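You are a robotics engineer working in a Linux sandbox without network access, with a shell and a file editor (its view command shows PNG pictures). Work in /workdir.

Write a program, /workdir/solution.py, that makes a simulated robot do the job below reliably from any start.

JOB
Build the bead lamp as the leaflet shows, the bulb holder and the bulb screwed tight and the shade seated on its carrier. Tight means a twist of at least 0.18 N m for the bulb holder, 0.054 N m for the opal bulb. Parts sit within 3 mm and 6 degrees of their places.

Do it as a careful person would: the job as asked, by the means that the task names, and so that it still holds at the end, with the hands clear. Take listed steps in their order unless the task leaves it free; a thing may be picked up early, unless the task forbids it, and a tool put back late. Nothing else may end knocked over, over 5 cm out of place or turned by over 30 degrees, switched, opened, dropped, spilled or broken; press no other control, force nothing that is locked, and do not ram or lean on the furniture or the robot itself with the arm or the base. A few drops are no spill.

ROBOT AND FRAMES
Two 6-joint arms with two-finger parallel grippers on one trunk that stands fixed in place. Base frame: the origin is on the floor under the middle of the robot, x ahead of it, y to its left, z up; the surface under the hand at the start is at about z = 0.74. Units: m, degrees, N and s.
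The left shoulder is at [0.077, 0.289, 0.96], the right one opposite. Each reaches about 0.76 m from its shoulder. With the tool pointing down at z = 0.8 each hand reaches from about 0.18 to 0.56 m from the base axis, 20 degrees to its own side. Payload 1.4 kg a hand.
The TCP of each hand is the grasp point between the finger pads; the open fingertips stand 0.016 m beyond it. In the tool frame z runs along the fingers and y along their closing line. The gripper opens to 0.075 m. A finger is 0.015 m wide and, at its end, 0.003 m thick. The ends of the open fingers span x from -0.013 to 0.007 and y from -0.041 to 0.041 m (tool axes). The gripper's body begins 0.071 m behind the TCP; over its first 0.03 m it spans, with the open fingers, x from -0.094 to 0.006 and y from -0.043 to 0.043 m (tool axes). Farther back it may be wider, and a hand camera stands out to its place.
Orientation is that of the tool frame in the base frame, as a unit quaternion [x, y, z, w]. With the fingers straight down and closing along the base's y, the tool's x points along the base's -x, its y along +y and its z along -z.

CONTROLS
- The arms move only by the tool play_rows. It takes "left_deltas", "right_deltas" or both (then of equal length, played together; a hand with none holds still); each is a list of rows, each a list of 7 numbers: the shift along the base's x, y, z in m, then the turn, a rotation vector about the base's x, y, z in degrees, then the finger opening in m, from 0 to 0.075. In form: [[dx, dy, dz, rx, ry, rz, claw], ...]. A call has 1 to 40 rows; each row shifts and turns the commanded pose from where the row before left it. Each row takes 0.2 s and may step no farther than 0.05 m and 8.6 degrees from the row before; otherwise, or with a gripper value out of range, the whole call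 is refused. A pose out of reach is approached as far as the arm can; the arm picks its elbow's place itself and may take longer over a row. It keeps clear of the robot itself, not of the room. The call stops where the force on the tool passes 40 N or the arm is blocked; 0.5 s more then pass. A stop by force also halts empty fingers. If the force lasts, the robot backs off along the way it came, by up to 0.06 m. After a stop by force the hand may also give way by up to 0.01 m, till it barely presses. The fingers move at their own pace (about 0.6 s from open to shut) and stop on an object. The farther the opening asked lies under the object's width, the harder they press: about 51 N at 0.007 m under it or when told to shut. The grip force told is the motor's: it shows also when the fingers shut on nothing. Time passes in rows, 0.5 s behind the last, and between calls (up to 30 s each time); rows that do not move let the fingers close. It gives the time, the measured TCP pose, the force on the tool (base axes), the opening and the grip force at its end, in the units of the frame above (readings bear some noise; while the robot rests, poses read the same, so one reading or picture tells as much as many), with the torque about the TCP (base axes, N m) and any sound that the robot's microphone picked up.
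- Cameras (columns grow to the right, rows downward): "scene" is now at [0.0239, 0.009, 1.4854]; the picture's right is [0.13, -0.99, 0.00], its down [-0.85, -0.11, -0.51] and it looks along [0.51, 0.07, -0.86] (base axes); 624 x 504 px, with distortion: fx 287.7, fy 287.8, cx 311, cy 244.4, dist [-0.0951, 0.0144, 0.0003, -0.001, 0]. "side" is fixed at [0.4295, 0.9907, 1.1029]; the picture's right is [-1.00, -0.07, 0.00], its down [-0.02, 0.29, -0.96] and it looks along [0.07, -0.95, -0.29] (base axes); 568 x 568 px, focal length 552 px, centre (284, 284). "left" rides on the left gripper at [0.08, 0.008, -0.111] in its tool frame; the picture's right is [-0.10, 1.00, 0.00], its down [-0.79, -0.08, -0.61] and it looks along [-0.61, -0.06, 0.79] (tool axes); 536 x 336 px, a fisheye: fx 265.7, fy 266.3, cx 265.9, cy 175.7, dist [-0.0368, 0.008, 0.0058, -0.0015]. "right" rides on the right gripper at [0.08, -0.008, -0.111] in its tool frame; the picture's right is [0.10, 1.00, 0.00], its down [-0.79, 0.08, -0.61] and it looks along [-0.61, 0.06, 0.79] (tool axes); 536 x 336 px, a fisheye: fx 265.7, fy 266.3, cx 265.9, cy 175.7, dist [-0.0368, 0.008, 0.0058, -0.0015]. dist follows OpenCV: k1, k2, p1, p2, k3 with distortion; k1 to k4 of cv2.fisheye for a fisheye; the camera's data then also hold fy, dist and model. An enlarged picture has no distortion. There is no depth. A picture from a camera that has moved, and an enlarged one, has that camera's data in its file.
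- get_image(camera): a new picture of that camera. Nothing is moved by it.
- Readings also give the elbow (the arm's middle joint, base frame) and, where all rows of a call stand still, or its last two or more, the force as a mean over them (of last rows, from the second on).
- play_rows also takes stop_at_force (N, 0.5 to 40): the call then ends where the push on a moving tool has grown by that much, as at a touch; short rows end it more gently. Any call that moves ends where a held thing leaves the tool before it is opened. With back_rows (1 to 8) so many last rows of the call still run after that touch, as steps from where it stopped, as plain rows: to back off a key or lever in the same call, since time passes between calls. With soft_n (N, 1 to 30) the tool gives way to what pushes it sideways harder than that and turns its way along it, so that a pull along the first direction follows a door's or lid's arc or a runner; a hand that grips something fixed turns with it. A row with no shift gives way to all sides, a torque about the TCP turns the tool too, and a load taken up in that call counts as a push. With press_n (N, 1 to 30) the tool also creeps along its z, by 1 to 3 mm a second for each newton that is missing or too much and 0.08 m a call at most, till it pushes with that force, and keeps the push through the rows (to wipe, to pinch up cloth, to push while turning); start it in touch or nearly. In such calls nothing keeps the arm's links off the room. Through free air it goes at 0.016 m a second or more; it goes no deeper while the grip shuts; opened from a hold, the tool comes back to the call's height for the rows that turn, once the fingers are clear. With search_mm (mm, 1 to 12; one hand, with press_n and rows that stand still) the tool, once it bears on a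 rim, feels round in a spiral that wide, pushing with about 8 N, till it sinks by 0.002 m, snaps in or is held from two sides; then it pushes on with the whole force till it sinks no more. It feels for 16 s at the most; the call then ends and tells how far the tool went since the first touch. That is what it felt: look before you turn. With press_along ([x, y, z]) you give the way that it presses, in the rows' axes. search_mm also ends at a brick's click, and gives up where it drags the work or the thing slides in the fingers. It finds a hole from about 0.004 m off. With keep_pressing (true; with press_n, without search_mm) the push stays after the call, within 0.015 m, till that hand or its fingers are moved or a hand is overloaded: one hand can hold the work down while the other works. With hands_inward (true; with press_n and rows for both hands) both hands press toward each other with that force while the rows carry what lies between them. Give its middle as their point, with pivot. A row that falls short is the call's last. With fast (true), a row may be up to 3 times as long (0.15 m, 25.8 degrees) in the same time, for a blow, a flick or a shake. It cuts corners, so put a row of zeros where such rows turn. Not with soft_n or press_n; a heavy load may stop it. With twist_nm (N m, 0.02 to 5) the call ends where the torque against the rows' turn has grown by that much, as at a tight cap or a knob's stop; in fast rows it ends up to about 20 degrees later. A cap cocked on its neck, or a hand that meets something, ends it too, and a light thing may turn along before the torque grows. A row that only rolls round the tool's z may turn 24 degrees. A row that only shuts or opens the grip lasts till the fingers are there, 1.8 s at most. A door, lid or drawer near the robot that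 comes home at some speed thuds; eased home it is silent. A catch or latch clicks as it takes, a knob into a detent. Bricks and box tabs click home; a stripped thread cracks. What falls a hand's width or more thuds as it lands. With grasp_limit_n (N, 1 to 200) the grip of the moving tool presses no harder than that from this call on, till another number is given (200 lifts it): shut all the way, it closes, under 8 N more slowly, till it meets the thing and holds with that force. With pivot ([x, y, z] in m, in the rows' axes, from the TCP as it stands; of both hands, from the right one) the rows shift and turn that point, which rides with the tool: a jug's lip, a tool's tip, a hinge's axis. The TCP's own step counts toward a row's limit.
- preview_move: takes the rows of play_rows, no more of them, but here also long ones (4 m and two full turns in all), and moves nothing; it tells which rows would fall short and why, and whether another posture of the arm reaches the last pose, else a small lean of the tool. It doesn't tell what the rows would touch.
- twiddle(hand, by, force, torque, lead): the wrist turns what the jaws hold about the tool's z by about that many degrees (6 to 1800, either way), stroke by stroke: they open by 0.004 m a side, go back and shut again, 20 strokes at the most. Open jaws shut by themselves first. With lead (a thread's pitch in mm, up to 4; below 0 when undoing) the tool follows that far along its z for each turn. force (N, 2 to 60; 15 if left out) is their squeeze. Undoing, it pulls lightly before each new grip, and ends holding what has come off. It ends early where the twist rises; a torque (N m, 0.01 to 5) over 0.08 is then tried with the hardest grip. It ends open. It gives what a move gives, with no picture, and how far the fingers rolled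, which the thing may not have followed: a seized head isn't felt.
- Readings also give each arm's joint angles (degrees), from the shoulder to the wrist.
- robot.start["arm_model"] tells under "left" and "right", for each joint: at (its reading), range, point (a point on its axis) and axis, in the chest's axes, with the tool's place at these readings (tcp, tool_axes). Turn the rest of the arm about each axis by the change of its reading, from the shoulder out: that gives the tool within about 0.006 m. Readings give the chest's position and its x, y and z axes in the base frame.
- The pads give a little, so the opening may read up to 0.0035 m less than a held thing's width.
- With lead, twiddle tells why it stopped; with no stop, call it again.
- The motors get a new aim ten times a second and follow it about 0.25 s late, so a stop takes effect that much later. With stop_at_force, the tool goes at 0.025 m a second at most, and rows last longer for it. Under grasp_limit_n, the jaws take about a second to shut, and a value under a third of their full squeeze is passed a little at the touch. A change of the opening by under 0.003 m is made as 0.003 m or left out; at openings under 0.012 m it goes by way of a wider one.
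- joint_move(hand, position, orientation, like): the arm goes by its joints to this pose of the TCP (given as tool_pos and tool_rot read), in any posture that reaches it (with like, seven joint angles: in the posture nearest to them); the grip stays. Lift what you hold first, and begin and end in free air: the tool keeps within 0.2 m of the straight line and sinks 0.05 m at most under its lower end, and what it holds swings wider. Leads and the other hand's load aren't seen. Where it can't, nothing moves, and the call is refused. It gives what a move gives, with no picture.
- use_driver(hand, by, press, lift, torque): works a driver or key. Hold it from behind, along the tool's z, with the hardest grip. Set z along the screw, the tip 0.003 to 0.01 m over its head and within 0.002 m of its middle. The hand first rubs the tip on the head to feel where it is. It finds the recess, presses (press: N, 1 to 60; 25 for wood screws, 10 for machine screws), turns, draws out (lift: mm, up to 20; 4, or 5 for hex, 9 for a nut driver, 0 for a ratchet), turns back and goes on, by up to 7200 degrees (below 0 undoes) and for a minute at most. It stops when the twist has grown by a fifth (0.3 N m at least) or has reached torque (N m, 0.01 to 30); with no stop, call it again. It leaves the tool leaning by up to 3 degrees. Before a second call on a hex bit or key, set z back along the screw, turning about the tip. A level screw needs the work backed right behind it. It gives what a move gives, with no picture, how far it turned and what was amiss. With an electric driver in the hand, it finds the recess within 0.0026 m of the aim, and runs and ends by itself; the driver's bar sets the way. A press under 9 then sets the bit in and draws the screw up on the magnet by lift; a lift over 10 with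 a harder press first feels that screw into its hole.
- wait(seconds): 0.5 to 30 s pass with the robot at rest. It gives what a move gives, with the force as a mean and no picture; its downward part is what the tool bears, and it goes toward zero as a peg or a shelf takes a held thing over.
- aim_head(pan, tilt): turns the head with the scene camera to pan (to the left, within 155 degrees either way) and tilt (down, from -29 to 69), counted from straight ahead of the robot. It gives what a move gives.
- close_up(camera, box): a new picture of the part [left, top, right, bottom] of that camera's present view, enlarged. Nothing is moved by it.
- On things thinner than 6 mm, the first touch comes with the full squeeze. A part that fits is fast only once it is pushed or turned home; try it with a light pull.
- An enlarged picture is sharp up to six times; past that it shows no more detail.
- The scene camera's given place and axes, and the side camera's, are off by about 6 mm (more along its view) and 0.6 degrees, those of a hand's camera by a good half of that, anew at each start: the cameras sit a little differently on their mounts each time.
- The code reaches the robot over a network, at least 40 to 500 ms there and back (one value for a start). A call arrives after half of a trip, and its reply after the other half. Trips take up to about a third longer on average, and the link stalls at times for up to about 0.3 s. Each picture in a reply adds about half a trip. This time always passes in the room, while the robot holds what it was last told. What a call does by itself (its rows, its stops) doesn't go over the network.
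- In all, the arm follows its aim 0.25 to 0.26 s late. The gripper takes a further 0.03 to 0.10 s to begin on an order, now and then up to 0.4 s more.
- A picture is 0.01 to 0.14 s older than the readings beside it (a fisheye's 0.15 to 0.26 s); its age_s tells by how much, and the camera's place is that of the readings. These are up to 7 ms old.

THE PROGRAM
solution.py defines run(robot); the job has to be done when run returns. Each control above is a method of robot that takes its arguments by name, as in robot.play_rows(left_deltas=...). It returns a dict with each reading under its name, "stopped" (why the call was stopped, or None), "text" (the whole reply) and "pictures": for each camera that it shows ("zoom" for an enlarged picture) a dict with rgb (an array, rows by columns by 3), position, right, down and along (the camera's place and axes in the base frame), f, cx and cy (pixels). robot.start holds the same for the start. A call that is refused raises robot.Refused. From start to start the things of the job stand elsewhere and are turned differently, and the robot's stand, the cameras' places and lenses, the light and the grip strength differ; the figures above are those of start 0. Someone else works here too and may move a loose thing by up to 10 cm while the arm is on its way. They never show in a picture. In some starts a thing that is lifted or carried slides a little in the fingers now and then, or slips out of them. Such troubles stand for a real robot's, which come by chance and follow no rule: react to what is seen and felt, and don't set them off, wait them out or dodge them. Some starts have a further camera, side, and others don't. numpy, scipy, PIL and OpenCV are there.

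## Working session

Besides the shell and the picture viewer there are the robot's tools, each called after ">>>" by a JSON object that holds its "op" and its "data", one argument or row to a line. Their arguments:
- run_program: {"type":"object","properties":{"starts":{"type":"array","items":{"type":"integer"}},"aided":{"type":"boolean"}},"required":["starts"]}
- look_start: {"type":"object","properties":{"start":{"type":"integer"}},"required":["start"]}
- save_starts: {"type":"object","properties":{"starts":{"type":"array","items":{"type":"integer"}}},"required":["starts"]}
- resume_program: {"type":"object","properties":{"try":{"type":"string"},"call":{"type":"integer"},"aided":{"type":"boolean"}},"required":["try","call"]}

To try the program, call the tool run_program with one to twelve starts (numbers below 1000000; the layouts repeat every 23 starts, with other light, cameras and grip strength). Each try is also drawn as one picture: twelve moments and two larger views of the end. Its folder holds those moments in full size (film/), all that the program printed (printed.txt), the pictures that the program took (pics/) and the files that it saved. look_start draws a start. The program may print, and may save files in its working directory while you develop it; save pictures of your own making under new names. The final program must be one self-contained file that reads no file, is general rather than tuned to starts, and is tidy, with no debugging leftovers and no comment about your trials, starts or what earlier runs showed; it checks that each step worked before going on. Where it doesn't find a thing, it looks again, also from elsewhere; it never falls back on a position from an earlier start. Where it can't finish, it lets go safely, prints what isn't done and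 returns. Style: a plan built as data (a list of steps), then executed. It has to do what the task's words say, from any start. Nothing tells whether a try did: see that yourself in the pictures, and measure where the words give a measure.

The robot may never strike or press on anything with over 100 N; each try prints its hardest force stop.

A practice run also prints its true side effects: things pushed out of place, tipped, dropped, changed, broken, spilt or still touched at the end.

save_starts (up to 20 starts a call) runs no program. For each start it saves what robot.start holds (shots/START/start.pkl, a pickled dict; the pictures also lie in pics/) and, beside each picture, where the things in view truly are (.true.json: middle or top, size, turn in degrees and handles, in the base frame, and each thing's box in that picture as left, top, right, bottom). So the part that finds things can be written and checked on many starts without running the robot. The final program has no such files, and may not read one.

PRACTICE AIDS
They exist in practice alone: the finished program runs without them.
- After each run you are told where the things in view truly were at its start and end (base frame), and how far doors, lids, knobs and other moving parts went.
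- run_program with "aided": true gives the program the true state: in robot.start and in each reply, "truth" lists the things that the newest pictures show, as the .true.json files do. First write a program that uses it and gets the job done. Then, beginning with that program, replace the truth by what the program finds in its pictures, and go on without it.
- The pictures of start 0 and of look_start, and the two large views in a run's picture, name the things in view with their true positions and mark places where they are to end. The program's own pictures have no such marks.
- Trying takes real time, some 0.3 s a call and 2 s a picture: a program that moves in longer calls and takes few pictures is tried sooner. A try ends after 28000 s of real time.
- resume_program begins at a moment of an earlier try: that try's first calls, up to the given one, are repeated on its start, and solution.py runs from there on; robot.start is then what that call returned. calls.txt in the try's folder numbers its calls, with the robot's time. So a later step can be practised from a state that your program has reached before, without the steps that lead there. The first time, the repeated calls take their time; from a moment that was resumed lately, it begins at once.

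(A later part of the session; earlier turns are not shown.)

```bash
cd /workdir; sed -n 700,1130p solution.py
```

```text
    """One arm: where it truly is, what it holds, and its moves."""

    def __init__(self, robot, side):
        start = robot.start
        self.robot, self.side = robot, side
        chest = pose(Rotation.from_matrix(np.array(start["chest axes"]).T).as_matrix(), start["chest position"])
        points = start["arm_model"][side]["point"]
        self.origin = chest @ pose(p=[points[0][0], points[0][1], points[1][2]])
        self.model = Calibration(self.origin)
        self.read(start)
        self.command, self.sense, self.bias = self.motors.copy(), np.zeros(6), np.zeros(6)
        self.claw, self.push = OPEN, np.zeros(6)
        self.mount = inv(self.reading) @ View(start["pictures"][side]).T
        self.held, self.grip, self.width = None, None, 0.0
        self.tone, self.balked = None, False

    def read(self, reply):
        self.reading = pose(Rotation.from_quat(reply[self.side + "_tool_rot"]).as_matrix(),
                            reply[self.side + "_tool_pos"])
        self.motors = joints(inv(self.origin) @ self.reading)
        self.opening, self.twist = reply[self.side + "_opening"], reply[self.side + "_moment"][2]

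    @property
    def q(self):
        return self.model.angles(self.motors, self.sense)

    @property
    def T(self):
        return self.model.forward(self.q)

    def solve(self, T):
        """Joint angles for tool poses, and the room (radians) that they leave to the joints' ends."""
        q = self.model.inverse(T)
        motors = q - self.model.x[2]
        return q, np.minimum(motors - LOWEST, HIGHEST - motors).min(-1)

    def nearest(self, T):
        """Joint angles within the joints' ranges that take the TCP to these poses, the tool leaning if it must."""
        low, high = LOWEST + self.model.x[2] + 0.02, HIGHEST + self.model.x[2] - 0.02
        q, goal = np.clip(self.model.inverse(T), low, high), inv(self.model.base) @ T @ inv(self.model.tool)
        for _ in range(4):
            now, points, axes = chain(q)
            J = np.concatenate([np.cross(axes, now[..., None, :3, 3] - points), 0.03 * axes], -1)
            J *= ((q > low) & (q < high))[..., None]
            turn = rotvec(goal[..., :3, :3] @ np.swapaxes(now[..., :3, :3], -1, -2))
            miss = np.concatenate([goal[..., :3, 3] - now[..., :3, 3], 0.03 * turn], -1)
            step = np.linalg.solve(J @ np.swapaxes(J, -1, -2) + 1e-4 * np.eye(6), J @ miss[..., None])
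            q = np.clip(q + step[..., 0], low, high)
        return q

    @property
    def hand(self):
        return Thing("hand", finger_pieces(self.opening), self.T)

    @property
    def links(self):
        points = apply(self.model.base, chain(self.q)[1][:5])
        cube = 0.05 * np.array(list(itertools.product((-1, 1), repeat=3)))
        return Thing("links", [Piece(np.vstack([a + cube, b + cube]), None) for a, b in zip(points, points[1:])])

    def carry(self):
        if self.held is not None:
            self.held.T = self.T @ self.grip

    def square_grip(self):
        """Set the held part midway between the pads and, unless they hold a globe, square to their closing line."""
        if self.held is not None:
            globe, axis = self.held.name == "bulb", self.grip[:3, 2]
            point = apply(self.grip, (GLOBE if globe else -self.grip[:3, 3] @ axis) * UP)
            R = np.eye(3) if globe else turn_onto(axis, unit(axis * [1, 0, 1]))
            self.grip = shifted(turned(self.grip, R, point), -point[1] * Y)
            self.carry()

    def play(self, commands, rest=0, **options):
        """Send the motors through these angles, then stand for rest rows. Gives why it stopped."""
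        commands = np.vstack([self.command] + list(commands))
        commands = np.vstack([commands] + [commands[-1]] * rest)
        T, rows = self.origin @ chain(commands)[0], []
        for A, B in zip(T, T[1:]):
            step = gap(A, B) * [1, 1, 1, 180 / np.pi, 180 / np.pi, 180 / np.pi]
            parts = int(max(np.linalg.norm(step[:3]) / 0.049, np.linalg.norm(step[3:]) / 8.5)) + 1
            rows += [np.r_[step / parts, self.claw].round(6)] * parts
        before, stopped = self.motors, None
        for part in np.array_split(rows, math.ceil(len(rows) / 40)):
            reply = self.robot.play_rows(**{self.side + "_deltas": part.tolist()}, **options)
            self.read(reply)
            stopped = reply["stopped"]
            self.balked |= "the other arm" in reply["text"]
            if stopped:
                break
        self.command = self.motors if stopped else commands[-1]
        self.model.age(np.abs(self.motors - before).max())
        self.carry()
        if self.held is not None and (self.opening < self.width - 0.008 or "left the tool" in (stopped or "")):
            thing, self.held = self.held, None
            raise Trouble("the %s slipped out of the fingers" % thing.name)
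        return stopped

    def jacobian(self, q, point=None):
        """How a point of the tool (the TCP if none) shifts and the tool turns with each joint."""
        T, points, axes = chain(q)
        point = T[:3, 3] if point is None else apply(inv(self.model.base), point)
        return np.kron(np.eye(2), self.model.base[:3, :3]) @ np.r_[np.cross(axes, point - points).T, axes.T]

    def follow(self, path, pace=1.0, push=None, free=True, rest=1, **options):
        """Move along a path of true joint angles, leading the motors by their friction and backlash.

        push is the force and torque that the tool comes to exert on the way. In free
        air the motors' lag at the end is noted, to be allowed for in the next move."""
        path = np.vstack([self.q, path])
        T = chain(path)[0]
        rows = np.max([np.linalg.norm(np.diff(T[:, :3, 3], axis=0), axis=1) / 0.036,
                       np.linalg.norm(rotvec(T[1:, :3, :3] @ np.swapaxes(T[:-1, :3, :3], 1, 2)), axis=1) / 0.1,
                       np.abs(np.diff(path, axis=0)).max(1) / 0.11], 0) / pace
        rows = np.r_[0, np.cumsum(rows + 1e-9)]
        old, new = self.push, self.push if push is None else np.r_[push, np.zeros(6 - len(push))]
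        count = int(max(rows[-1], np.linalg.norm(new - old) / 1.5))
        steps = np.ones(count + 1) if count < 2 else np.r_[0.5, np.ones(count), 0.5]
        times = np.cumsum(steps) / steps.sum()
        lag = self.command - self.motors - self.bias - old @ self.jacobian(path[0]) / STIFFNESS
        resting = (np.abs(lag) < 1.6 * FRICTION) & (old == new).all()
        aim, commands = path[0], []
        for time in times:
            q = np.array([np.interp(time * rows[-1], rows, path[:, j]) for j in range(6)])
            moves = (q - aim) * self.sense > np.where(resting, 0.0005, 0)
            moves |= np.abs(q - aim) > 0.0022
            resting &= ~moves
            self.sense, aim = np.where(moves, np.sign(q - aim), self.sense), np.where(moves, q, aim)
            lead = FRICTION * self.sense + (old + time * (new - old)) @ self.jacobian(q) / STIFFNESS
            commands.append(np.where(resting, self.command, aim - self.model.errors(aim, self.sense) + self.bias + lead))
        self.push = new
        stopped = self.play(commands, rest, **options)
        if free and not stopped:
            error = self.command - self.motors - lead - self.bias
            bias = self.bias + np.where(resting, 0, error - np.clip(error / 2, -0.0025, 0.0025))
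            self.bias = np.clip(bias, -0.02, 0.02)
            if np.abs(path[-1] - path[0]).max() > 0.3:
                self.command = self.command - (bias - self.bias)
        return stopped

    def move(self, T, pace=0.5, **options):
        """Move the tool straight to a pose."""
        q, spare = self.solve(line(self.T, T, 12)[1:])
        if spare.min() < -0.045:
            raise Trouble("a place is out of the %s arm's reach" % self.side)
        return self.follow(q, pace, **options)

    def back_off(self, by):
        self.follow(self.nearest(line(self.T, backed(self.T, by), 6)[1:]), 0.5, np.zeros(3), rest=2)

    def settle(self, T, within=0.0007, point=None):
        """Bring a point of the tool over its place at pose T. Each joint that moves adds
        an error of its own, so as few as will do are moved."""
        weights = np.array([1, 1, 0.3, 0.04, 0.04, 0.015])
        point = pose(p=np.zeros(3) if point is None else apply(inv(self.T), point))
        for _ in range(5):
            q, now = self.q, self.T @ point
            miss = weights * gap(now, T @ point)
            if np.linalg.norm(miss) < within:
                break
            if np.linalg.norm(miss) > 0.005:
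                self.move(T, 0.4)
                continue
            J = weights[:, None] * self.jacobian(q, now[:3, 3])
            best, step = 0.8 * miss @ miss, None
            for used in itertools.product((0, 1), repeat=6):
                noise = (J * used * 0.3 * (FRICTION + 0.003)) ** 2
                dq = np.linalg.solve((J * used).T @ (J * used) + 1e-5 * np.eye(6), (J * used).T @ miss)
                expected = ((miss - J @ dq) ** 2).sum() + noise.sum()
                if expected < best:
                    best, step = expected, dq
            if step is None:
                break
            self.follow([q + step], 0.3)

    def set_claw(self, opening, force=None):
        self.claw = float(np.clip(opening, 0, OPEN))
        return self.play([], 1, **({"grasp_limit_n": force} if force else {}))


READY = np.radians([0, -15, -15, 80, 0, 0])
PARKED = {"left": np.radians([55, -15, 22, 80, 0, 0]), "right": np.radians([-40, -15, 22, 80, 0, 0])}


def hand_balls(opening):
    """Balls (x, y, z, radius) in tool axes that cover a hand with the room it should keep."""
    finger = [(-5, 1, 15.5, 2.5), (2.5, 1, 15.5, 2.5), (-11.5, 1.5, 12, 2.5), (5.5, 1.5, 12, 2.5), (-3, 2, 4, 3),
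              (-19, 2.5, 0, 4), (5, 3, -2, 4.5), (-30, 3, -14, 5), (-11, 4, -14, 6), (3, 5, -17, 7), (-42, 4, -28, 6),
              (-19, 6, -32, 8), (1, 8, -34, 9), (-56, 6, -44, 8), (-28, 9, -50, 11), (0, 13, -52, 12),
              (-73, 6, -53, 8), (-89, 3, -57, 7), (-89, 16, -57, 7), (-40, 15, -62, 12), (-2, 17, -66, 13)]
    balls = [(x, side * (500 * opening + y), z, r) for x, y, z, r in finger for side in (1, -1)]
    balls += [(x, y, -82, 16) for x in np.linspace(-83, -4, 5) for y in np.linspace(-34, 34, 4)]
    balls += [(x, y, -72, 5) for x in (-93, 5) for y in (-42, -14, 14, 42)]
    balls += [(-44, y, -105, 40) for y in (-25, 25)] + [(-44, 0, -135, 45), (-44, 0, -170, 52)]
    balls += [(x, 0, -122, 19) for x in (10, 35, 60)] + [(89, y, -122, 24) for y in (-9, 9)]
    return np.array(balls) / 1000


def arm_balls(arm, q, opening):
    """Centres and radii of the balls that cover an arm in each of these postures."""
    T, points, _ = chain(q)
    hand = hand_balls(opening)
    links = [points[:, i] + t * (points[:, i + 1] - points[:, i])
             for i, t in ((1, 0.7), (2, 0), (2, 0.25), (2, 0.5), (2, 0.75), (3, 0), (3, 0.5))]
    centres = np.concatenate([apply(T @ arm.model.tool, hand[:, :3]), np.stack(links, 1)], 1)
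    return apply(arm.model.base, centres), np.r_[hand[:, 3], [0.055] * len(links)]


class Room:
    """What stands where, and the arms' ways through it."""

    def __init__(self, robot):
        self.robot = robot
        self.arms = [Arm(robot, side) for side in ("right", "left")]
        self.things, self.lamp = {}, []
        self.fixtures = [Thing("trunk", [prism([(-200, 600), (165, 600), (165, 895), (-200, 895)], -420, 420, None),
                                         prism([(-200, 895), (30, 895), (30, 1600), (-200, 1600)], -60, 60, None)])]
        self.front, self.head, self.site = 0.3, None, None
        self.random = np.random.default_rng(0)

    def other(self, arm):
        return self.arms[arm is self.arms[0]]

    def bearer(self, thing):
        return next((arm for arm in self.arms if arm.held is thing), None)

    def square_up(self):
        """Set the things flat on the table, and the lamp's parts on its axis: on their seats, unless still unscrewed."""
        for thing in self.standing():
            if thing not in self.lamp[1:]:
                axis = thing.axis if abs(thing.axis[2]) < 0.98 else np.sign(thing.axis[2]) * UP
                thing.T = grounded(thing, straightened(thing, axis, thing.at(0)))
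        for thing in self.lamp[1:]:
            if thing.name != "shade":
                level = thing.level if thing.name in SCREWED and not thing.tight else LEVELS[thing.name][2]
                thing.T = straightened(thing, UP, self.lamp[0].at(level))
        for arm in self.arms:
            arm.square_grip()

    def standing(self):
        """The things that no hand holds."""
        return [t for t in self.things.values() if self.bearer(t) is None]

    def clearance(self, arm, q, opening, load=None, things=None, floor=0.0):
        """The free room (m) round an arm in each posture. A load is a thing with its pose in tool axes.

        The table counts as that much farther off as floor says."""
        centres, radii = arm_balls(arm, q, opening)
        if load is not None:
            thing, grip = load
            centres = np.concatenate([centres, apply(arm.model.forward(q) @ grip, thing.dots)], 1)
            radii = np.r_[radii, np.zeros(len(thing.dots))]
        points = centres.reshape(-1, 3)
        free = np.minimum(points[:, 2] - TABLE + floor, 0.72 - np.abs(points[:, 1] - 0.07))
        low, high = points.min(0) - 0.1, points.max(0) + 0.1
        if things is None:
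            things = [thing for thing in self.things.values() if thing is not arm.held]
        for thing in things + self.fixtures:
            if (thing.centre + thing.radius > low).all() and (thing.centre - thing.radius < high).all():
                free = np.minimum(free, thing.distance(points, 0.1))
        return (free.reshape(len(q), -1) - radii).min(1)

    def apart(self, arm, q, posture=None):
        """How far an arm in each posture stays from the other arm, as it stands or in the given posture.

        The robot itself keeps its cuffs well apart; once it has balked, it is left more room."""
        other = self.other(arm)
        mine, a = arm_balls(arm, q, arm.opening)
        theirs, b = arm_balls(other, (other.q if posture is None else posture)[None], other.opening)
        cuffs = np.linalg.norm(mine[:, -2] - theirs[0, -2], axis=1) - 0.225
        mine, a, theirs, b = mine[:, a > 0.011], a[a > 0.011], theirs[0, b > 0.011], b[b > 0.011]
        free = (np.linalg.norm(mine[:, :, None] - theirs, axis=3) - a[:, None] - b).min((1, 2))
        return np.minimum(free, cuffs) - 0.025 * (arm.balked or other.balked)

    def raised(self, arm, q, rise):
        T = arm.model.forward(q)
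        out = (T[:3, 3] - arm.origin[:3, 3]) * [1, 1, 0]
        pull = np.clip(np.linalg.norm(out) - 0.38, -rise / 3, rise / 2)
        return np.clip(arm.solve(shifted(T, rise * UP - pull * unit(out)))[0], LOWEST + 0.06, HIGHEST - 0.06)

    def ways(self, arm, start, goal):
        """Lists of postures by way of which an arm might go, the simplest first."""
        yield [start, goal]
        for rise in (0.05, 0.1, 0.16, 0.24):
            a, b = self.raised(arm, start, rise), self.raised(arm, goal, rise)
            yield [start, self.raised(arm, (start + goal) / 2, rise), goal]
            yield [start, a, goal]
            yield [start, b, goal]
            yield [start, a, b, goal]
        a, b = (np.r_[q[0], READY[1:4], q[4:]] for q in (start, goal))
        yield [start, a, b, goal]
        for _ in range(60):
            via = [self.raised(arm, q, self.random.uniform(0, 0.25)) + self.random.normal(0, 0.2, 6) for q in (start, goal)]
            yield [start, *np.clip(via, LOWEST + 0.06, HIGHEST - 0.06), goal]

    def route(self, arm, goal, upright=False):
        """A clear path of postures from where an arm is to the goal, or None."""
        load = None if arm.held is None else (arm.held, arm.grip)
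        best, best_score = None, -1.0
        for way in self.ways(arm, arm.q, goal):
            path = np.vstack([np.linspace(a, b, int(np.abs(b - a).max() / 0.05) + 2) for a, b in zip(way, way[1:])])
            T = arm.model.forward(path)
            free = np.minimum(self.clearance(arm, path, arm.opening, load), self.apart(arm, path) - 0.02)
            ends = [min(0.7 * free[k], free[k] - 0.003) + 0.2 * np.linalg.norm(T[:, :3, 3] - T[k, :3, 3], axis=1)
                    for k in (0, -1)]
            score = (free - np.minimum(np.minimum(*ends), 0.028)).min()
            if upright:
                score = min(score, ((T @ arm.grip)[:, 2, 2].min() - 0.975) / 4)
            if score > best_score and free.min() > min(0.004, free[0] - 0.003, max(free[-1], 0.0) - 0.003):
                best, best_score = path, score
            if best_score >= 0:
                break
        return best

    def travel(self, arm, goal, pace=1.0, upright=False):
        """Take an arm to a posture, round whatever is in its way."""
        path = self.route(arm, goal, upright)
        if path is None:
            raise Trouble("the %s arm has no clear way" % arm.side)
        stopped = arm.follow(path, pace)
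        if stopped:
            raise Trouble("the %s arm was stopped on its way: %s" % (arm.side, stopped))

    def park(self, arm):
        if np.abs(arm.q - PARKED[arm.side]).max() > 0.15:
            self.travel(arm, PARKED[arm.side])


def table_tone(view, room, hiding):
    """The table's own tones in a picture, or None where too little of it shows."""
    x, y = np.meshgrid(np.arange(room.front + 0.02, 0.85, 0.015), np.arange(-0.47, 0.66, 0.015))
    P = np.c_[x.ravel(), y.ravel(), np.full(x.size, TABLE)]
    P = P[view.inside(view.project(P), 8) & (apply(inv(view.T), P)[:, 2] > 0.04)]
    for thing in hiding:
        P = P[~thing.hides(view.T[:3, 3], P, 0.006)]
    if len(P) < 25:
        return None
    tones = np.log(sample(view.image, view.project(P))) @ TONES
    return np.median(tones[tones[:, 0] > np.percentile(tones[:, 0], 75) - 0.45], 0).astype(np.float32)


def zoom_of(robot, view, box):
    """A new, enlarged picture of a part of a view."""
    zoom = View(robot.close_up(camera=view.name, box=[int(v) for v in box])["pictures"]["zoom"], view.name)
    zoom.T = view.T.copy()
    u, v = np.meshgrid(np.linspace(8, zoom.width - 8, 30), np.linspace(8, zoom.height - 8, 30))
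    here = np.c_[u.ravel(), v.ravel()]
    there = view.pixels(np.c_[(here - zoom.centre) / zoom.focal, np.ones(len(here))])
    both = view.inside(there, 2)
    change = np.log(sample(zoom.image, here[both]) / sample(view.image, there[both])) @ TONES
    zoom.table = (view.table + np.median(change, 0)).astype(np.float32)
    return zoom


def enlarge(robot, view, points):
    """An enlarged picture of that part of a view which shows the points, or None if it shows none."""
    uv = view.project(points)
    size = np.array([view.width, view.height])
    low, high = np.clip(uv.min(0), 0, size), np.clip(uv.max(0), 0, size)
    if (high - low).min() < 2:
        return None
    half = np.minimum(max(0.58 * (high - low).max(), 0.09 * view.width), size / 2)
    middle = np.clip((low + high) / 2, half, size - half)
    return zoom_of(robot, view, np.r_[middle - half, middle + half])


def resting(members, doubt):
    """The freedom of things on the table whose place is known within doubt (m)."""
    thing = members[0]
    turn = min(12.0, math.degrees(doubt / 0.025)) if len(members) == 1 else 0.3
    if abs(thing.axis[2]) > 0.98:
        return Free(members, thing.T[:3, 3], spread([doubt, doubt, 0.0002], [0.03, 0.03, turn]))
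    return Free(members, thing.centre, spread([doubt, doubt, 0.0006], [0.7, 0.7, turn]))


def fitted(thing):
    """The freedom of a part on the lamp against the foot."""
    turn = math.degrees(thing.doubt / 0.025)
    tilt = turn if thing.name in ("holder", "bulb", "shade") else turn / 8
    side = thing.doubt if thing.name == "shade" else 0.0003
    return Free([thing], thing.T[:3, 3], spread([side, side, thing.doubt - 0.0007], [tilt, tilt, turn]))


def gripped(thing, T, slip):
    """The freedom of a thing that may have slipped so far (m) in the fingers of a tool at T."""
    slip += 0.0003
    turns = 3000 * slip if thing.name == "bulb" else [0.8, 2500 * slip, 0.8]
    return Free([thing], T[:3, 3], spread([slip, 0.0006, slip], turns, T[:3, :3]))


class Eye:
    """New pictures from an arm's camera, with how the arm stood. close gives points to be enlarged."""

    def __init__(self, room, arm, close=None):
        self.arm, self.hand, self.state = arm, arm.hand, (arm.motors, arm.sense)
        view = View(room.robot.get_image(camera=arm.side)["pictures"][arm.side], arm.side)
        view.T = arm.T @ arm.mount
        tone = table_tone(view, room, list(room.things.values()) + room.fixtures[1:] + [a.hand for a in room.arms])
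        view.table = arm.tone = tone if tone is not None else view.table if arm.tone is None else arm.tone
        zoom = None if close is None else enlarge(room.robot, view, close)
        self.views = [view] if zoom is None else [view, zoom]
        # Looks from one place repeat their errors, so a watching arm is never taken to be known exactly.
        self.prior, self.free = arm.model.doubt(*self.state) + (arm.held is None) * spread(0.0007, 0.06), None

    def find_mount(self):
        """Measure how the camera sits against its own open fingers."""
        view = self.views[0]
        free = Free([view], view.T[:3, 3], spread(0.002, 0.2))
        if fit([(view, self.hand)], [free], search=0.008, reaches=(0.003, 0.002, 0.001))[0][0] > 0.35:
            self.arm.mount = inv(self.hand.T) @ view.T
        view.T = self.hand.T @ self.arm.mount

    def learn(self):
        """Correct the arm and its grip by where the pictures were found to be taken from."""
        if self.free is not None:
            self.arm.model.learn(*self.state, self.hand.T, self.free.cov)
        if self.arm.held is not None:
            self.arm.grip = inv(self.hand.T) @ self.arm.held.T


def with_cap(share, views, bulb, others):
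    """The bulb's share, with its cap counting for half where that is in view: the globe fits at any turn."""
    met = []
    for view in views:
        _, uv, normal, colour = outline(view, bulb, others)
        cap, gain = colour == "steel", view.f / np.linalg.norm(bulb.at(0) - view.T[:3, 3])
        if cap.any():
            met += list(snap(view, uv[cap], normal[cap], colour[cap], max(2.5, 0.001 * gain), gain)[1] > 0.3)
    return share if len(met) < 12 else (share + np.mean(met)) / 2
```

>>> {"op": "run_program", "data": {
  "starts": [60,61,62,63,64,65,66,67,68,69,70,71],
  "aided": false
}}

```text
start 60: the program ran to its end; ended at 1029 s after 761 calls; force stops 0; side effects: none; picture: runs/031_start60/film.png
truly, at the start (base frame, m): weighted lamp foot middle [0.5, 0.12, 0.825], turned -90.0 degrees; blue lamp bead middle [0.331, 0.313, 0.759], turned -30.0 degrees; cream lamp bead middle [0.543, 0.309, 0.756], turned -61.0 degrees; red lamp bead middle [0.438, 0.229, 0.754], turned 82.0 degrees; green lamp bead middle [0.677, 0.235, 0.752], turned -174.0 degrees; brass shade carrier middle [0.461, 0.565, 0.748], turned -139.0 degrees; coiled rope shade middle [0.428, -0.191, 0.806], turned -176.0 degrees; bulb holder middle [0.41, -0.01, 0.753], turned 28.0 degrees; opal bulb middle [0.64, 0.03, 0.757], turned 49.0 degrees; drilled bulb block middle [0.52, -0.03, 0.751], turned -90.0 degrees
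truly, at the end (base frame, m): weighted lamp foot middle [0.332, 0.104, 0.825], turned -107.0 degrees; blue lamp bead middle [0.331, 0.104, 0.781], turned -64.0 degrees; cream lamp bead middle [0.332, 0.104, 0.816], turned 24.0 degrees; red lamp bead middle [0.331, 0.104, 0.847], turned 52.0 degrees; green lamp bead middle [0.332, 0.104, 0.874], turned 146.0 degrees; brass shade carrier middle [0.332, 0.103, 0.894], turned 89.0 degrees; coiled rope shade middle [0.332, 0.102, 0.955], turned -164.0 degrees; bulb holder middle [0.332, 0.104, 0.923], turned -111.0 degrees; opal bulb middle [0.332, 0.104, 0.962], turned 97.0 degrees
Trouble: the cream slipped out of the fingers.
Trouble: the red has slid to the fingertips.
Trouble: the carrier is not where it was.
The lamp is built.

start 61: the program ran to its end; ended at 861 s after 578 calls; force stops 0; side effects: none; picture: runs/031_start61/film.png
truly, at the start (base frame, m): weighted lamp foot middle [0.305, -0.124, 0.825], turned 96.0 degrees; blue lamp bead middle [0.398, 0.149, 0.759], turned 19.0 degrees; cream lamp bead middle [0.425, 0.256, 0.756], turned 30.0 degrees; red lamp bead middle [0.538, 0.093, 0.754], turned -107.0 degrees; green lamp bead middle [0.275, 0.22, 0.752], turned 133.0 degrees; brass shade carrier middle [0.375, 0.438, 0.748], turned -108.0 degrees; coiled rope shade middle [0.493, -0.354, 0.806], turned 19.0 degrees; bulb holder middle [0.341, 0.012, 0.753], turned 70.0 degrees; opal bulb middle [0.507, -0.018, 0.757], turned 157.0 degrees; drilled bulb block middle [0.47, -0.13, 0.751], turned -90.0 degrees
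truly, at the end (base frame, m): weighted lamp foot middle [0.298, -0.134, 0.825], turned 70.0 degrees; blue lamp bead middle [0.298, -0.135, 0.781], turned -38.0 degrees; cream lamp bead middle [0.297, -0.134, 0.816], turned -42.0 degrees; red lamp bead middle [0.298, -0.135, 0.847], turned -164.0 degrees; green lamp bead middle [0.298, -0.135, 0.874], turned 60.0 degrees; brass shade carrier middle [0.298, -0.135, 0.894], turned 124.0 degrees; coiled rope shade middle [0.298, -0.135, 0.955], turned 60.0 degrees; bulb holder middle [0.298, -0.134, 0.923], turned 26.0 degrees; opal bulb middle [0.298, -0.134, 0.962], turned 170.0 degrees
The lamp is built.

start 62: the program ran to its end; ended at 1136 s after 642 calls; force stops 0; side effects: none; picture: runs/031_start62/film.png
truly, at the start (base frame, m): weighted lamp foot middle [0.537, 0.055, 0.825], turned -123.0 degrees; blue lamp bead middle [0.362, 0.14, 0.759], turned -105.0 degrees; cream lamp bead middle [0.429, -0.205, 0.756], turned 61.0 degrees; red lamp bead middle [0.445, 0.213, 0.754], turned 84.0 degrees; green lamp bead middle [0.342, 0.056, 0.752], turned -24.0 degrees; brass shade carrier middle [0.503, 0.366, 0.748], turned -91.0 degrees; coiled rope shade middle [0.482, -0.377, 0.806], turned -144.0 degrees; bulb holder middle [0.317, -0.038, 0.753], turned -124.0 degrees; opal bulb middle [0.531, -0.112, 0.764], turned 141.0 degrees; drilled bulb block middle [0.561, -0.148, 0.751], turned -125.0 degrees
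truly, at the end (base frame, m): weighted lamp foot middle [0.33, -0.08, 0.825], turned -156.0 degrees; blue lamp bead middle [0.33, -0.08, 0.781], turned -119.0 degrees; cream lamp bead middle [0.33, -0.08, 0.816], turned 74.0 degrees; red lamp bead middle [0.33, -0.08, 0.847], turned 40.0 degrees; green lamp bead middle [0.33, -0.081, 0.874], turned -40.0 degrees; brass shade carrier middle [0.331, -0.08, 0.894], turned 178.0 degrees; coiled rope shade middle [0.332, -0.081, 0.955], turned -95.0 degrees; bulb holder middle [0.33, -0.08, 0.923], turned 94.0 degrees; opal bulb middle [0.33, -0.08, 0.962], turned -178.0 degrees
The lamp is built.

start 63: the program ran to its end; ended at 1091 s after 670 calls; force stops 0; side effects: none; picture: runs/031_start63/film.png
truly, at the start (base frame, m): weighted lamp foot middle [0.291, -0.116, 0.825], turned 162.0 degrees; blue lamp bead middle [0.304, 0.03, 0.759], turned -4.0 degrees; cream lamp bead middle [0.394, 0.077, 0.756], turned -128.0 degrees; red lamp bead middle [0.222, 0.075, 0.754], turned 86.0 degrees; green lamp bead middle [0.478, -0.116, 0.752], turned 104.0 degrees; brass shade carrier middle [0.422, 0.316, 0.748], turned -161.0 degrees; coiled rope shade middle [0.424, -0.458, 0.806], turned 115.0 degrees; bulb holder middle [0.427, -0.014, 0.753], turned 178.0 degrees; opal bulb middle [0.58, -0.199, 0.757], turned -14.0 degrees; drilled bulb block middle [0.42, -0.28, 0.751], turned -90.0 degrees
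truly, at the end (base frame, m): weighted lamp foot middle [0.291, -0.117, 0.825], turned 161.0 degrees; blue lamp bead middle [0.292, -0.116, 0.781], turned -23.0 degrees; cream lamp bead middle [0.291, -0.117, 0.816], turned -130.0 degrees; red lamp bead middle [0.291, -0.116, 0.847], turned 45.0 degrees; green lamp bead middle [0.292, -0.117, 0.874], turned 115.0 degrees; brass shade carrier middle [0.291, -0.117, 0.894], turned 164.0 degrees; coiled rope shade middle [0.292, -0.117, 0.955], turned -172.0 degrees; bulb holder middle [0.291, -0.117, 0.923], turned 65.0 degrees; opal bulb middle [0.291, -0.117, 0.962], turned -48.0 degrees; drilled bulb block middle [0.42, -0.28, 0.751], turned -90.0 degrees
Trouble: the blue slipped out of the fingers.
Trouble: the carrier slipped out of the fingers.
The lamp is built.

start 64: the program ran to its end; ended at 1004 s after 647 calls; force stops 0; side effects: none; picture: runs/031_start64/film.png
truly, at the start (base frame, m): weighted lamp foot middle [0.467, 0.113, 0.825], turned -85.0 degrees; blue lamp bead middle [0.308, 0.101, 0.759], turned -130.0 degrees; cream lamp bead middle [0.584, 0.15, 0.756], turned -174.0 degrees; red lamp bead middle [0.349, 0.206, 0.754], turned 18.0 degrees; green lamp bead middle [0.431, -0.07, 0.752], turned 72.0 degrees; brass shade carrier middle [0.411, 0.467, 0.748], turned 32.0 degrees; coiled rope shade middle [0.555, -0.233, 0.806], turned 79.0 degrees; bulb holder middle [0.328, -0.08, 0.753], turned 67.0 degrees; opal bulb middle [0.626, -0.018, 0.757], turned 50.0 degrees; drilled bulb block middle [0.52, -0.08, 0.751], turned -90.0 degrees; leaflet middle [0.672, 0.444, 0.873], turned -90.0 degrees
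truly, at the end (base frame, m): weighted lamp foot middle [0.331, 0.091, 0.825], turned -106.0 degrees; blue lamp bead middle [0.332, 0.091, 0.781], turned -120.0 degrees; cream lamp bead middle [0.331, 0.091, 0.816], turned 139.0 degrees; red lamp bead middle [0.331, 0.092, 0.847], turned -60.0 degrees; green lamp bead middle [0.331, 0.092, 0.874], turned 99.0 degrees; brass shade carrier middle [0.331, 0.091, 0.894], turned -1.0 degrees; coiled rope shade middle [0.333, 0.09, 0.955], turned 138.0 degrees; bulb holder middle [0.331, 0.091, 0.923], turned -166.0 degrees; opal bulb middle [0.331, 0.091, 0.962], turned -135.0 degrees
Trouble: the shade slipped out of the fingers.
The lamp is built.

start 65: the program ran to its end; ended at 1219 s after 704 calls; force stops 0; side effects: none; picture: runs/031_start65/film.png
truly, at the start (base frame, m): weighted lamp foot middle [0.487, 0.048, 0.825], turned 28.0 degrees; blue lamp bead middle [0.269, 0.14, 0.759], turned 157.0 degrees; cream lamp bead middle [0.309, 0.317, 0.756], turned 81.0 degrees; red lamp bead middle [0.37, 0.181, 0.754], turned -72.0 degrees; green lamp bead middle [0.528, 0.198, 0.752], turned 53.0 degrees; brass shade carrier middle [0.376, 0.504, 0.748], turned 53.0 degrees; coiled rope shade middle [0.265, -0.199, 0.806], turned -6.0 degrees; bulb holder middle [0.308, -0.053, 0.753], turned 32.0 degrees; opal bulb middle [0.554, -0.14, 0.757], turned 152.0 degrees; drilled bulb block middle [0.47, -0.13, 0.751], turned -90.0 degrees
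truly, at the end (base frame, m): weighted lamp foot middle [0.287, 0.016, 0.825], turned 15.0 degrees; blue lamp bead middle [0.287, 0.017, 0.781], turned 141.0 degrees; cream lamp bead middle [0.288, 0.016, 0.816], turned 3.0 degrees; red lamp bead middle [0.287, 0.016, 0.847], turned -107.0 degrees; green lamp bead middle [0.288, 0.016, 0.874], turned 6.0 degrees; brass shade carrier middle [0.287, 0.016, 0.894], turned -3.0 degrees; coiled rope shade middle [0.288, 0.014, 0.955], turned 23.0 degrees; bulb holder middle [0.287, 0.016, 0.923], turned -139.0 degrees; opal bulb middle [0.287, 0.016, 0.962], turned -130.0 degrees
Trouble: a place is out of the right arm's reach.
The lamp is built.

start 66: the program ran to its end; ended at 1347 s after 923 calls; force stops 0; side effects: none; picture: runs/031_start66/film.png
truly, at the start (base frame, m): weighted lamp foot middle [0.424, 0.224, 0.825], turned 112.0 degrees; blue lamp bead middle [0.275, 0.094, 0.759], turned 114.0 degrees; cream lamp bead middle [0.524, 0.069, 0.756], turned -146.0 degrees; red lamp bead middle [0.576, 0.153, 0.754], turned -39.0 degrees; green lamp bead middle [0.581, 0.249, 0.752], turned -51.0 degrees; brass shade carrier middle [0.495, 0.59, 0.748], turned -46.0 degrees; coiled rope shade middle [0.44, -0.261, 0.806], turned -55.0 degrees; bulb holder middle [0.355, 0.039, 0.753], turned -52.0 degrees; opal bulb middle [0.386, -0.053, 0.757], turned 64.0 degrees; drilled bulb block middle [0.47, -0.03, 0.751], turned -90.0 degrees
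truly, at the end (base frame, m): weighted lamp foot middle [0.289, -0.115, 0.825], turned 45.0 degrees; blue lamp bead middle [0.289, -0.116, 0.781], turned 74.0 degrees; cream lamp bead middle [0.289, -0.115, 0.816], turned 166.0 degrees; red lamp bead middle [0.289, -0.116, 0.847], turned -28.0 degrees; green lamp bead middle [0.288, -0.116, 0.874], turned -122.0 degrees; brass shade carrier middle [0.288, -0.116, 0.894], turned -135.0 degrees; coiled rope shade middle [0.289, -0.115, 0.955], turned -50.0 degrees; bulb holder middle [0.289, -0.115, 0.923], turned -151.0 degrees; opal bulb middle [0.289, -0.115, 0.962], turned -134.0 degrees
Trouble: the red slipped out of the fingers.
Trouble: a place is out of the right arm's reach.
Trouble: the bulb did not stay where it was put.
The lamp is built.

start 67: the program ran to its end; ended at 1162 s after 739 calls; force stops 0; side effects: none; picture: runs/031_start67/film.png
truly, at the start (base frame, m): weighted lamp foot middle [0.446, 0.108, 0.825], turned -91.0 degrees; blue lamp bead middle [0.322, 0.038, 0.759], turned -18.0 degrees; cream lamp bead middle [0.302, 0.28, 0.756], turned 178.0 degrees; red lamp bead middle [0.498, 0.294, 0.754], turned 102.0 degrees; green lamp bead middle [0.477, 0.223, 0.752], turned -94.0 degrees; brass shade carrier middle [0.373, 0.543, 0.748], turned 159.0 degrees; coiled rope shade middle [0.379, -0.259, 0.806], turned 115.0 degrees; bulb holder middle [0.6, 0.021, 0.753], turned -125.0 degrees; opal bulb middle [0.258, -0.105, 0.757], turned 132.0 degrees; drilled bulb block middle [0.47, -0.03, 0.751], turned -90.0 degrees; leaflet middle [0.666, 0.418, 0.873], turned -87.0 degrees
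truly, at the end (base frame, m): weighted lamp foot middle [0.288, 0.159, 0.825], turned -88.0 degrees; blue lamp bead middle [0.287, 0.158, 0.781], turned -7.0 degrees; cream lamp bead middle [0.287, 0.159, 0.816], turned 116.0 degrees; red lamp bead middle [0.287, 0.159, 0.847], turned 54.0 degrees; green lamp bead middle [0.288, 0.159, 0.874], turned -93.0 degrees; brass shade carrier middle [0.288, 0.158, 0.894], turned 86.0 degrees; coiled rope shade middle [0.288, 0.16, 0.955], turned 121.0 degrees; bulb holder middle [0.288, 0.159, 0.923], turned 26.0 degrees; opal bulb middle [0.288, 0.159, 0.962], turned -147.0 degrees
Trouble: the green is not where it was.
Trouble: the shade slipped out of the fingers.
The lamp is built.

start 68: the program ran to its end; ended at 1059 s after 611 calls; force stops 0; side effects: none; picture: runs/031_start68/film.png
truly, at the start (base frame, m): weighted lamp foot middle [0.465, 0.106, 0.825], turned 92.0 degrees; blue lamp bead middle [0.345, 0.25, 0.759], turned -114.0 degrees; cream lamp bead middle [0.645, 0.134, 0.756], turned 52.0 degrees; red lamp bead middle [0.309, 0.064, 0.754], turned 171.0 degrees; green lamp bead middle [0.308, -0.055, 0.752], turned 91.0 degrees; brass shade carrier middle [0.444, 0.47, 0.748], turned 23.0 degrees; coiled rope shade middle [0.654, -0.248, 0.806], turned 102.0 degrees; bulb holder middle [0.353, -0.174, 0.753], turned -176.0 degrees; opal bulb middle [0.622, 0.029, 0.757], turned 32.0 degrees; drilled bulb block middle [0.52, -0.08, 0.751], turned -90.0 degrees
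truly, at the end (base frame, m): weighted lamp foot middle [0.336, 0.098, 0.825], turned 96.0 degrees; blue lamp bead middle [0.335, 0.098, 0.781], turned -129.0 degrees; cream lamp bead middle [0.335, 0.097, 0.816], turned 23.0 degrees; red lamp bead middle [0.336, 0.098, 0.847], turned 161.0 degrees; green lamp bead middle [0.336, 0.098, 0.874], turned 108.0 degrees; brass shade carrier middle [0.336, 0.097, 0.894], turned -77.0 degrees; coiled rope shade middle [0.337, 0.097, 0.955], turned 163.0 degrees; bulb holder middle [0.336, 0.098, 0.923], turned -157.0 degrees; opal bulb middle [0.336, 0.098, 0.962], turned 91.0 degrees
Trouble: the red is not where it was.
The lamp is built.

start 69: the program ran to its end; ended at 1142 s after 617 calls; force stops 0; side effects: none; picture: runs/031_start69/film.png
truly, at the start (base frame, m): weighted lamp foot middle [0.561, 0.004, 0.825], turned 55.0 degrees; blue lamp bead middle [0.383, 0.142, 0.759], turned 161.0 degrees; cream lamp bead middle [0.41, 0.046, 0.756], turned -107.0 degrees; red lamp bead middle [0.645, 0.151, 0.754], turned 28.0 degrees; green lamp bead middle [0.429, 0.227, 0.752], turned 80.0 degrees; brass shade carrier middle [0.385, 0.379, 0.748], turned -7.0 degrees; coiled rope shade middle [0.332, -0.139, 0.806], turned 79.0 degrees; bulb holder middle [0.293, 0.142, 0.753], turned 37.0 degrees; opal bulb middle [0.609, -0.236, 0.757], turned -102.0 degrees; drilled bulb block middle [0.52, -0.18, 0.751], turned -90.0 degrees
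truly, at the end (base frame, m): weighted lamp foot middle [0.33, -0.072, 0.825], turned 12.0 degrees; blue lamp bead middle [0.329, -0.072, 0.781], turned 148.0 degrees; cream lamp bead middle [0.329, -0.072, 0.816], turned -117.0 degrees; red lamp bead middle [0.329, -0.072, 0.847], turned -30.0 degrees; green lamp bead middle [0.329, -0.072, 0.874], turned 21.0 degrees; brass shade carrier middle [0.329, -0.072, 0.894], turned -115.0 degrees; coiled rope shade middle [0.33, -0.071, 0.955], turned 91.0 degrees; bulb holder middle [0.33, -0.072, 0.923], turned 70.0 degrees; opal bulb middle [0.33, -0.072, 0.962], turned 110.0 degrees
Trouble: the green is not where it was.
The lamp is built.

start 70: the program ran to its end; ended at 1053 s after 639 calls; force stops 0; side effects: none; picture: runs/031_start70/film.png
truly, at the start (base frame, m): weighted lamp foot middle [0.34, -0.108, 0.825], turned 94.0 degrees; blue lamp bead middle [0.385, 0.278, 0.759], turned -54.0 degrees; cream lamp bead middle [0.496, 0.019, 0.756], turned -74.0 degrees; red lamp bead middle [0.374, 0.042, 0.754], turned -132.0 degrees; green lamp bead middle [0.28, 0.031, 0.752], turned 54.0 degrees; brass shade carrier middle [0.415, 0.486, 0.748], turned -166.0 degrees; coiled rope shade middle [0.533, -0.38, 0.806], turned 120.0 degrees; bulb holder middle [0.489, 0.092, 0.753], turned 20.0 degrees; opal bulb middle [0.469, -0.099, 0.765], turned 108.0 degrees; drilled bulb block middle [0.463, -0.147, 0.751], turned -100.0 degrees
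truly, at the end (base frame, m): weighted lamp foot middle [0.34, -0.109, 0.825], turned 93.0 degrees; blue lamp bead middle [0.34, -0.109, 0.781], turned -115.0 degrees; cream lamp bead middle [0.34, -0.109, 0.816], turned -106.0 degrees; red lamp bead middle [0.341, -0.108, 0.847], turned -149.0 degrees; green lamp bead middle [0.34, -0.109, 0.874], turned 7.0 degrees; brass shade carrier middle [0.34, -0.109, 0.894], turned 91.0 degrees; coiled rope shade middle [0.342, -0.11, 0.955], turned 159.0 degrees; bulb holder middle [0.34, -0.109, 0.923], turned 86.0 degrees; opal bulb middle [0.34, -0.109, 0.962], turned 108.0 degrees; drilled bulb block middle [0.463, -0.147, 0.751], turned -100.0 degrees
The lamp is built.

start 71: the program ran to its end; ended at 1063 s after 675 calls; force stops 0; side effects: none; picture: runs/031_start71/film.png
truly, at the start (base frame, m): weighted lamp foot middle [0.574, 0.014, 0.825], turned -63.0 degrees; blue lamp bead middle [0.408, 0.135, 0.759], turned 105.0 degrees; cream lamp bead middle [0.505, 0.212, 0.756], turned -119.0 degrees; red lamp bead middle [0.618, 0.197, 0.754], turned -54.0 degrees; green lamp bead middle [0.396, 0.047, 0.752], turned 124.0 degrees; brass shade carrier middle [0.422, 0.38, 0.748], turned 11.0 degrees; coiled rope shade middle [0.441, -0.315, 0.806], turned -163.0 degrees; bulb holder middle [0.349, -0.049, 0.753], turned -152.0 degrees; opal bulb middle [0.747, -0.127, 0.757], turned 142.0 degrees; drilled bulb block middle [0.57, -0.13, 0.751], turned -90.0 degrees
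truly, at the end (base frame, m): weighted lamp foot middle [0.38, -0.108, 0.825], turned -82.0 degrees; blue lamp bead middle [0.379, -0.108, 0.781], turned 90.0 degrees; cream lamp bead middle [0.379, -0.109, 0.816], turned -157.0 degrees; red lamp bead middle [0.38, -0.109, 0.847], turned -90.0 degrees; green lamp bead middle [0.38, -0.108, 0.874], turned 106.0 degrees; brass shade carrier middle [0.38, -0.109, 0.894], turned -90.0 degrees; coiled rope shade middle [0.381, -0.108, 0.955], turned -168.0 degrees; bulb holder middle [0.38, -0.108, 0.923], turned -149.0 degrees; opal bulb middle [0.38, -0.108, 0.962], turned -138.0 degrees
The lamp is built.
```

```bash
cd /workdir; mkdir -p /tmp/keep; cp solution.py /tmp/keep/solution_031.py; cp -r src /tmp/keep/src_031; ls runs/031_start60 runs/031_start60/film; python3 -c "
from PIL import Image
print(Image.open('runs/031_start60/film.png').size)"; cat runs/031_start60/printed.txt
```

```text
runs/031_start60:
calls.txt
film
film.png
pics
printed.txt
solution.py

runs/031_start60/film:
00_0s.png
01_39s.png
02_78s.png
03_126s.png
04_182s.png
05_250s.png
06_340s.png
07_478s.png
08_624s.png
09_772s.png
10_904s.png
11_1029s.png
(1280, 1000)
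Trouble: the cream slipped out of the fingers.
Trouble: the red has slid to the fingertips.
Trouble: the carrier is not where it was.
The lamp is built.
```

View /workdir/runs/031_start66/film.png

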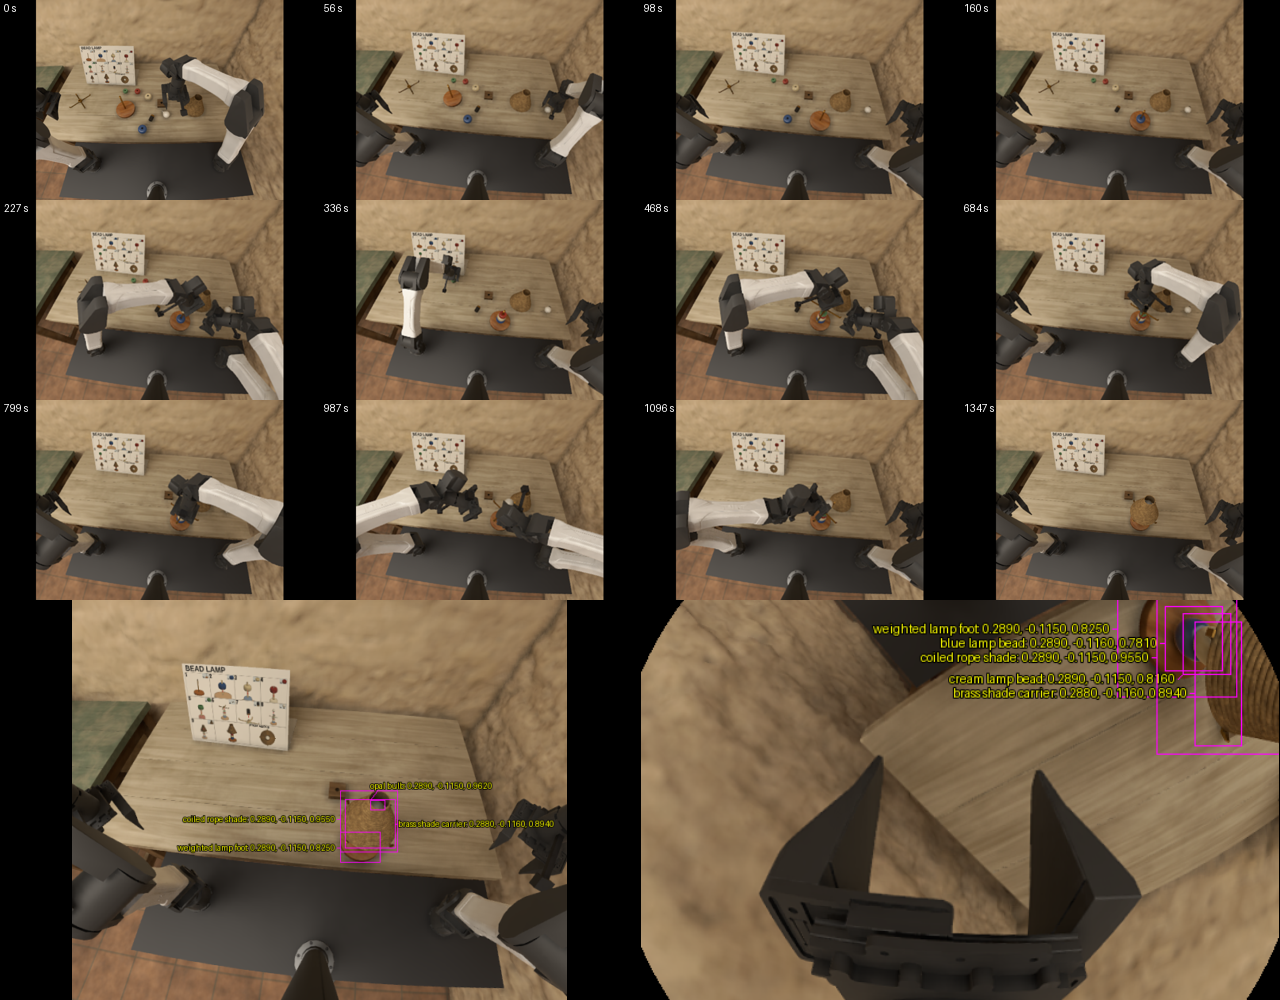

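```bash
cd /workdir; cat src/m_screw.py; sed -n 1,12p runs/031_start66/calls.txt | cut -c1-300; wc runs/031_start66/calls.txt; ls runs/031_start66/pics | wc -l; du -sh runs; df -h /workdir | tail -1
```

```text
from l_mount import *

STEP = 6
# For each screwed part: the force (N) of the grip, the twist (N m) that it is given,
# the pitch (m) of its thread, and the steps between two readings of the twist near its seat.
THREADS = {"holder": (200, 0.28, 0.001, 4), "bulb": (18, 0.13, 0.0028, 2)}


def circling(room, T):
    """Tool poses got by turning T clockwise round the lamp's axis."""
    point, R = room.lamp[0].at(0), about(UP, -np.radians(np.arange(0, 360, STEP)))
    return pose(R, point - R @ point) @ T


def best_stroke(room, thing):
    """The arm that can turn a part on the lamp farthest in one go: its first grip and the number of steps."""
    best, most = None, 8
    for arm, G in itertools.product(room.arms, grasps(thing.name)):
        lean = angle(G[:3, 2], -UP)
        if lean < 25 and abs(G[2, 1]) < 0.01:
            poses = circling(room, pose(p=room.lamp[0].at(thing.level)) @ G)
            q, spare = arm.solve(poses)
            fine = spare > 0.05
            if fine.sum() - lean / 3 > most:
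                fine &= room.clearance(arm, q, gape(thing.name), things=around(room, thing)) > 0.004
                labels = ndimage.label(np.r_[fine, fine])[0]
                run = np.flatnonzero(labels == np.bincount(labels, labels > 0).argmax()) % len(fine)
                if fine.any() and len(run) - lean / 3 > most:
                    best, most = (arm, shifted(poses[run[0]], -room.lamp[0].at(thing.level)), len(run)), len(run) - lean / 3
    if best is None:
        raise Trouble("no hand has room to turn the %s" % thing.name)
    return best


def see_screwed(room, arm, thing):
    """Measure where the lamp stands and how far a part is screwed in."""
    carrier, close = room.things["carrier"], column(room, thing.level - 0.02, thing.level + 0.06, 0.03)
    for doubt in (0.002, 0.007):
        thing.doubt, room.lamp[0].doubt, carrier.doubt = 0.002, doubt, doubt
        if look(room, [arm], carrier, close).get(thing, 0.0) > 0.45:
            return
    raise Trouble("the %s doesn't show on the lamp" % thing.name)


def stroke(arm, thing, path, twists):
    """Turn the gripped part along a path, noting the twists. True if it has got tight."""
    _, tight, pitch, fewest = THREADS[thing.name]
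    free_steps = (thing.level - LEVELS[thing.name][2] - 0.0008) / pitch * 360 / STEP
    done, high = 1, 0
    while done < len(path):
        count = 1 if high else int(np.clip(free_steps - done, fewest, 12))
        if arm.follow(path[done:done + count], 1.2, push=-2 * UP, free=False, rest=2):
            raise Trouble("the hand was stopped while it turned the %s" % thing.name)
        done += count
        twists.append(arm.twist)
        high = high + 1 if arm.twist > np.median(twists) + tight else 0
        if high == 2:
            return True
    return False


def screw(room, thing):
    """Put a part on the lamp and screw it tight, stroke by stroke."""
    thread(room, thing)
    force, seat = THREADS[thing.name][0], LEVELS[thing.name][2]
    arm, first, steps = best_stroke(room, thing)

    def path(rise=0.0):
        return arm.nearest(circling(room, shifted(first, room.lamp[0].at(thing.level + rise)))[:steps])

    room.park(room.other(arm))
    arm.claw = gape(thing.name)
    room.travel(arm, path(0.03)[-1])
    for part in (slice(-1, None), slice(None, steps // 2, -1), slice(steps // 2, None, -1)):
        arm.follow(path(0.03)[part], 1.5, rest=2)
        see_screwed(room, arm, thing)
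    twists = [0.07] * 3
    for _ in range(8 + 400 // steps):
        T = arm.model.forward(path()[0])
        arm.settle(T, 0.001)
        arm.set_claw(0.0, force)
        gripped = abs(arm.opening - GRIPS[thing.name][2] + 0.001) < 0.005
        tight = gripped and stroke(arm, thing, path(), twists)
        arm.set_claw(gape(thing.name))
        back = path(0.002)
        arm.follow(back[np.abs(back - arm.q).max(1).argmin()::-1], 2.0, push=np.zeros(3), rest=2)
        see_screwed(room, arm, thing)
        if tight and thing.level < seat + 0.003:
            thing.tight = True
            arm.follow(path(0.03)[:1], 0.5)
            return
    raise Trouble("the %s does not get tight" % thing.name)
1 0.2 s get_image
2 0.4 s get_image
3 3.6 s play_rows
4 6.8 s play_rows
5 10.9 s play_rows
6 13.3 s play_rows
7 14.6 s aim_head
8 14.7 s get_image
9 15.0 s close_up
10 15.2 s close_up
11 15.5 s close_up
12 15.7 s close_up
  923  3692 20126 runs/031_start66/calls.txt
912
6.2G	runs
/dev/vda        252G  7.7G   74G  10% /
```

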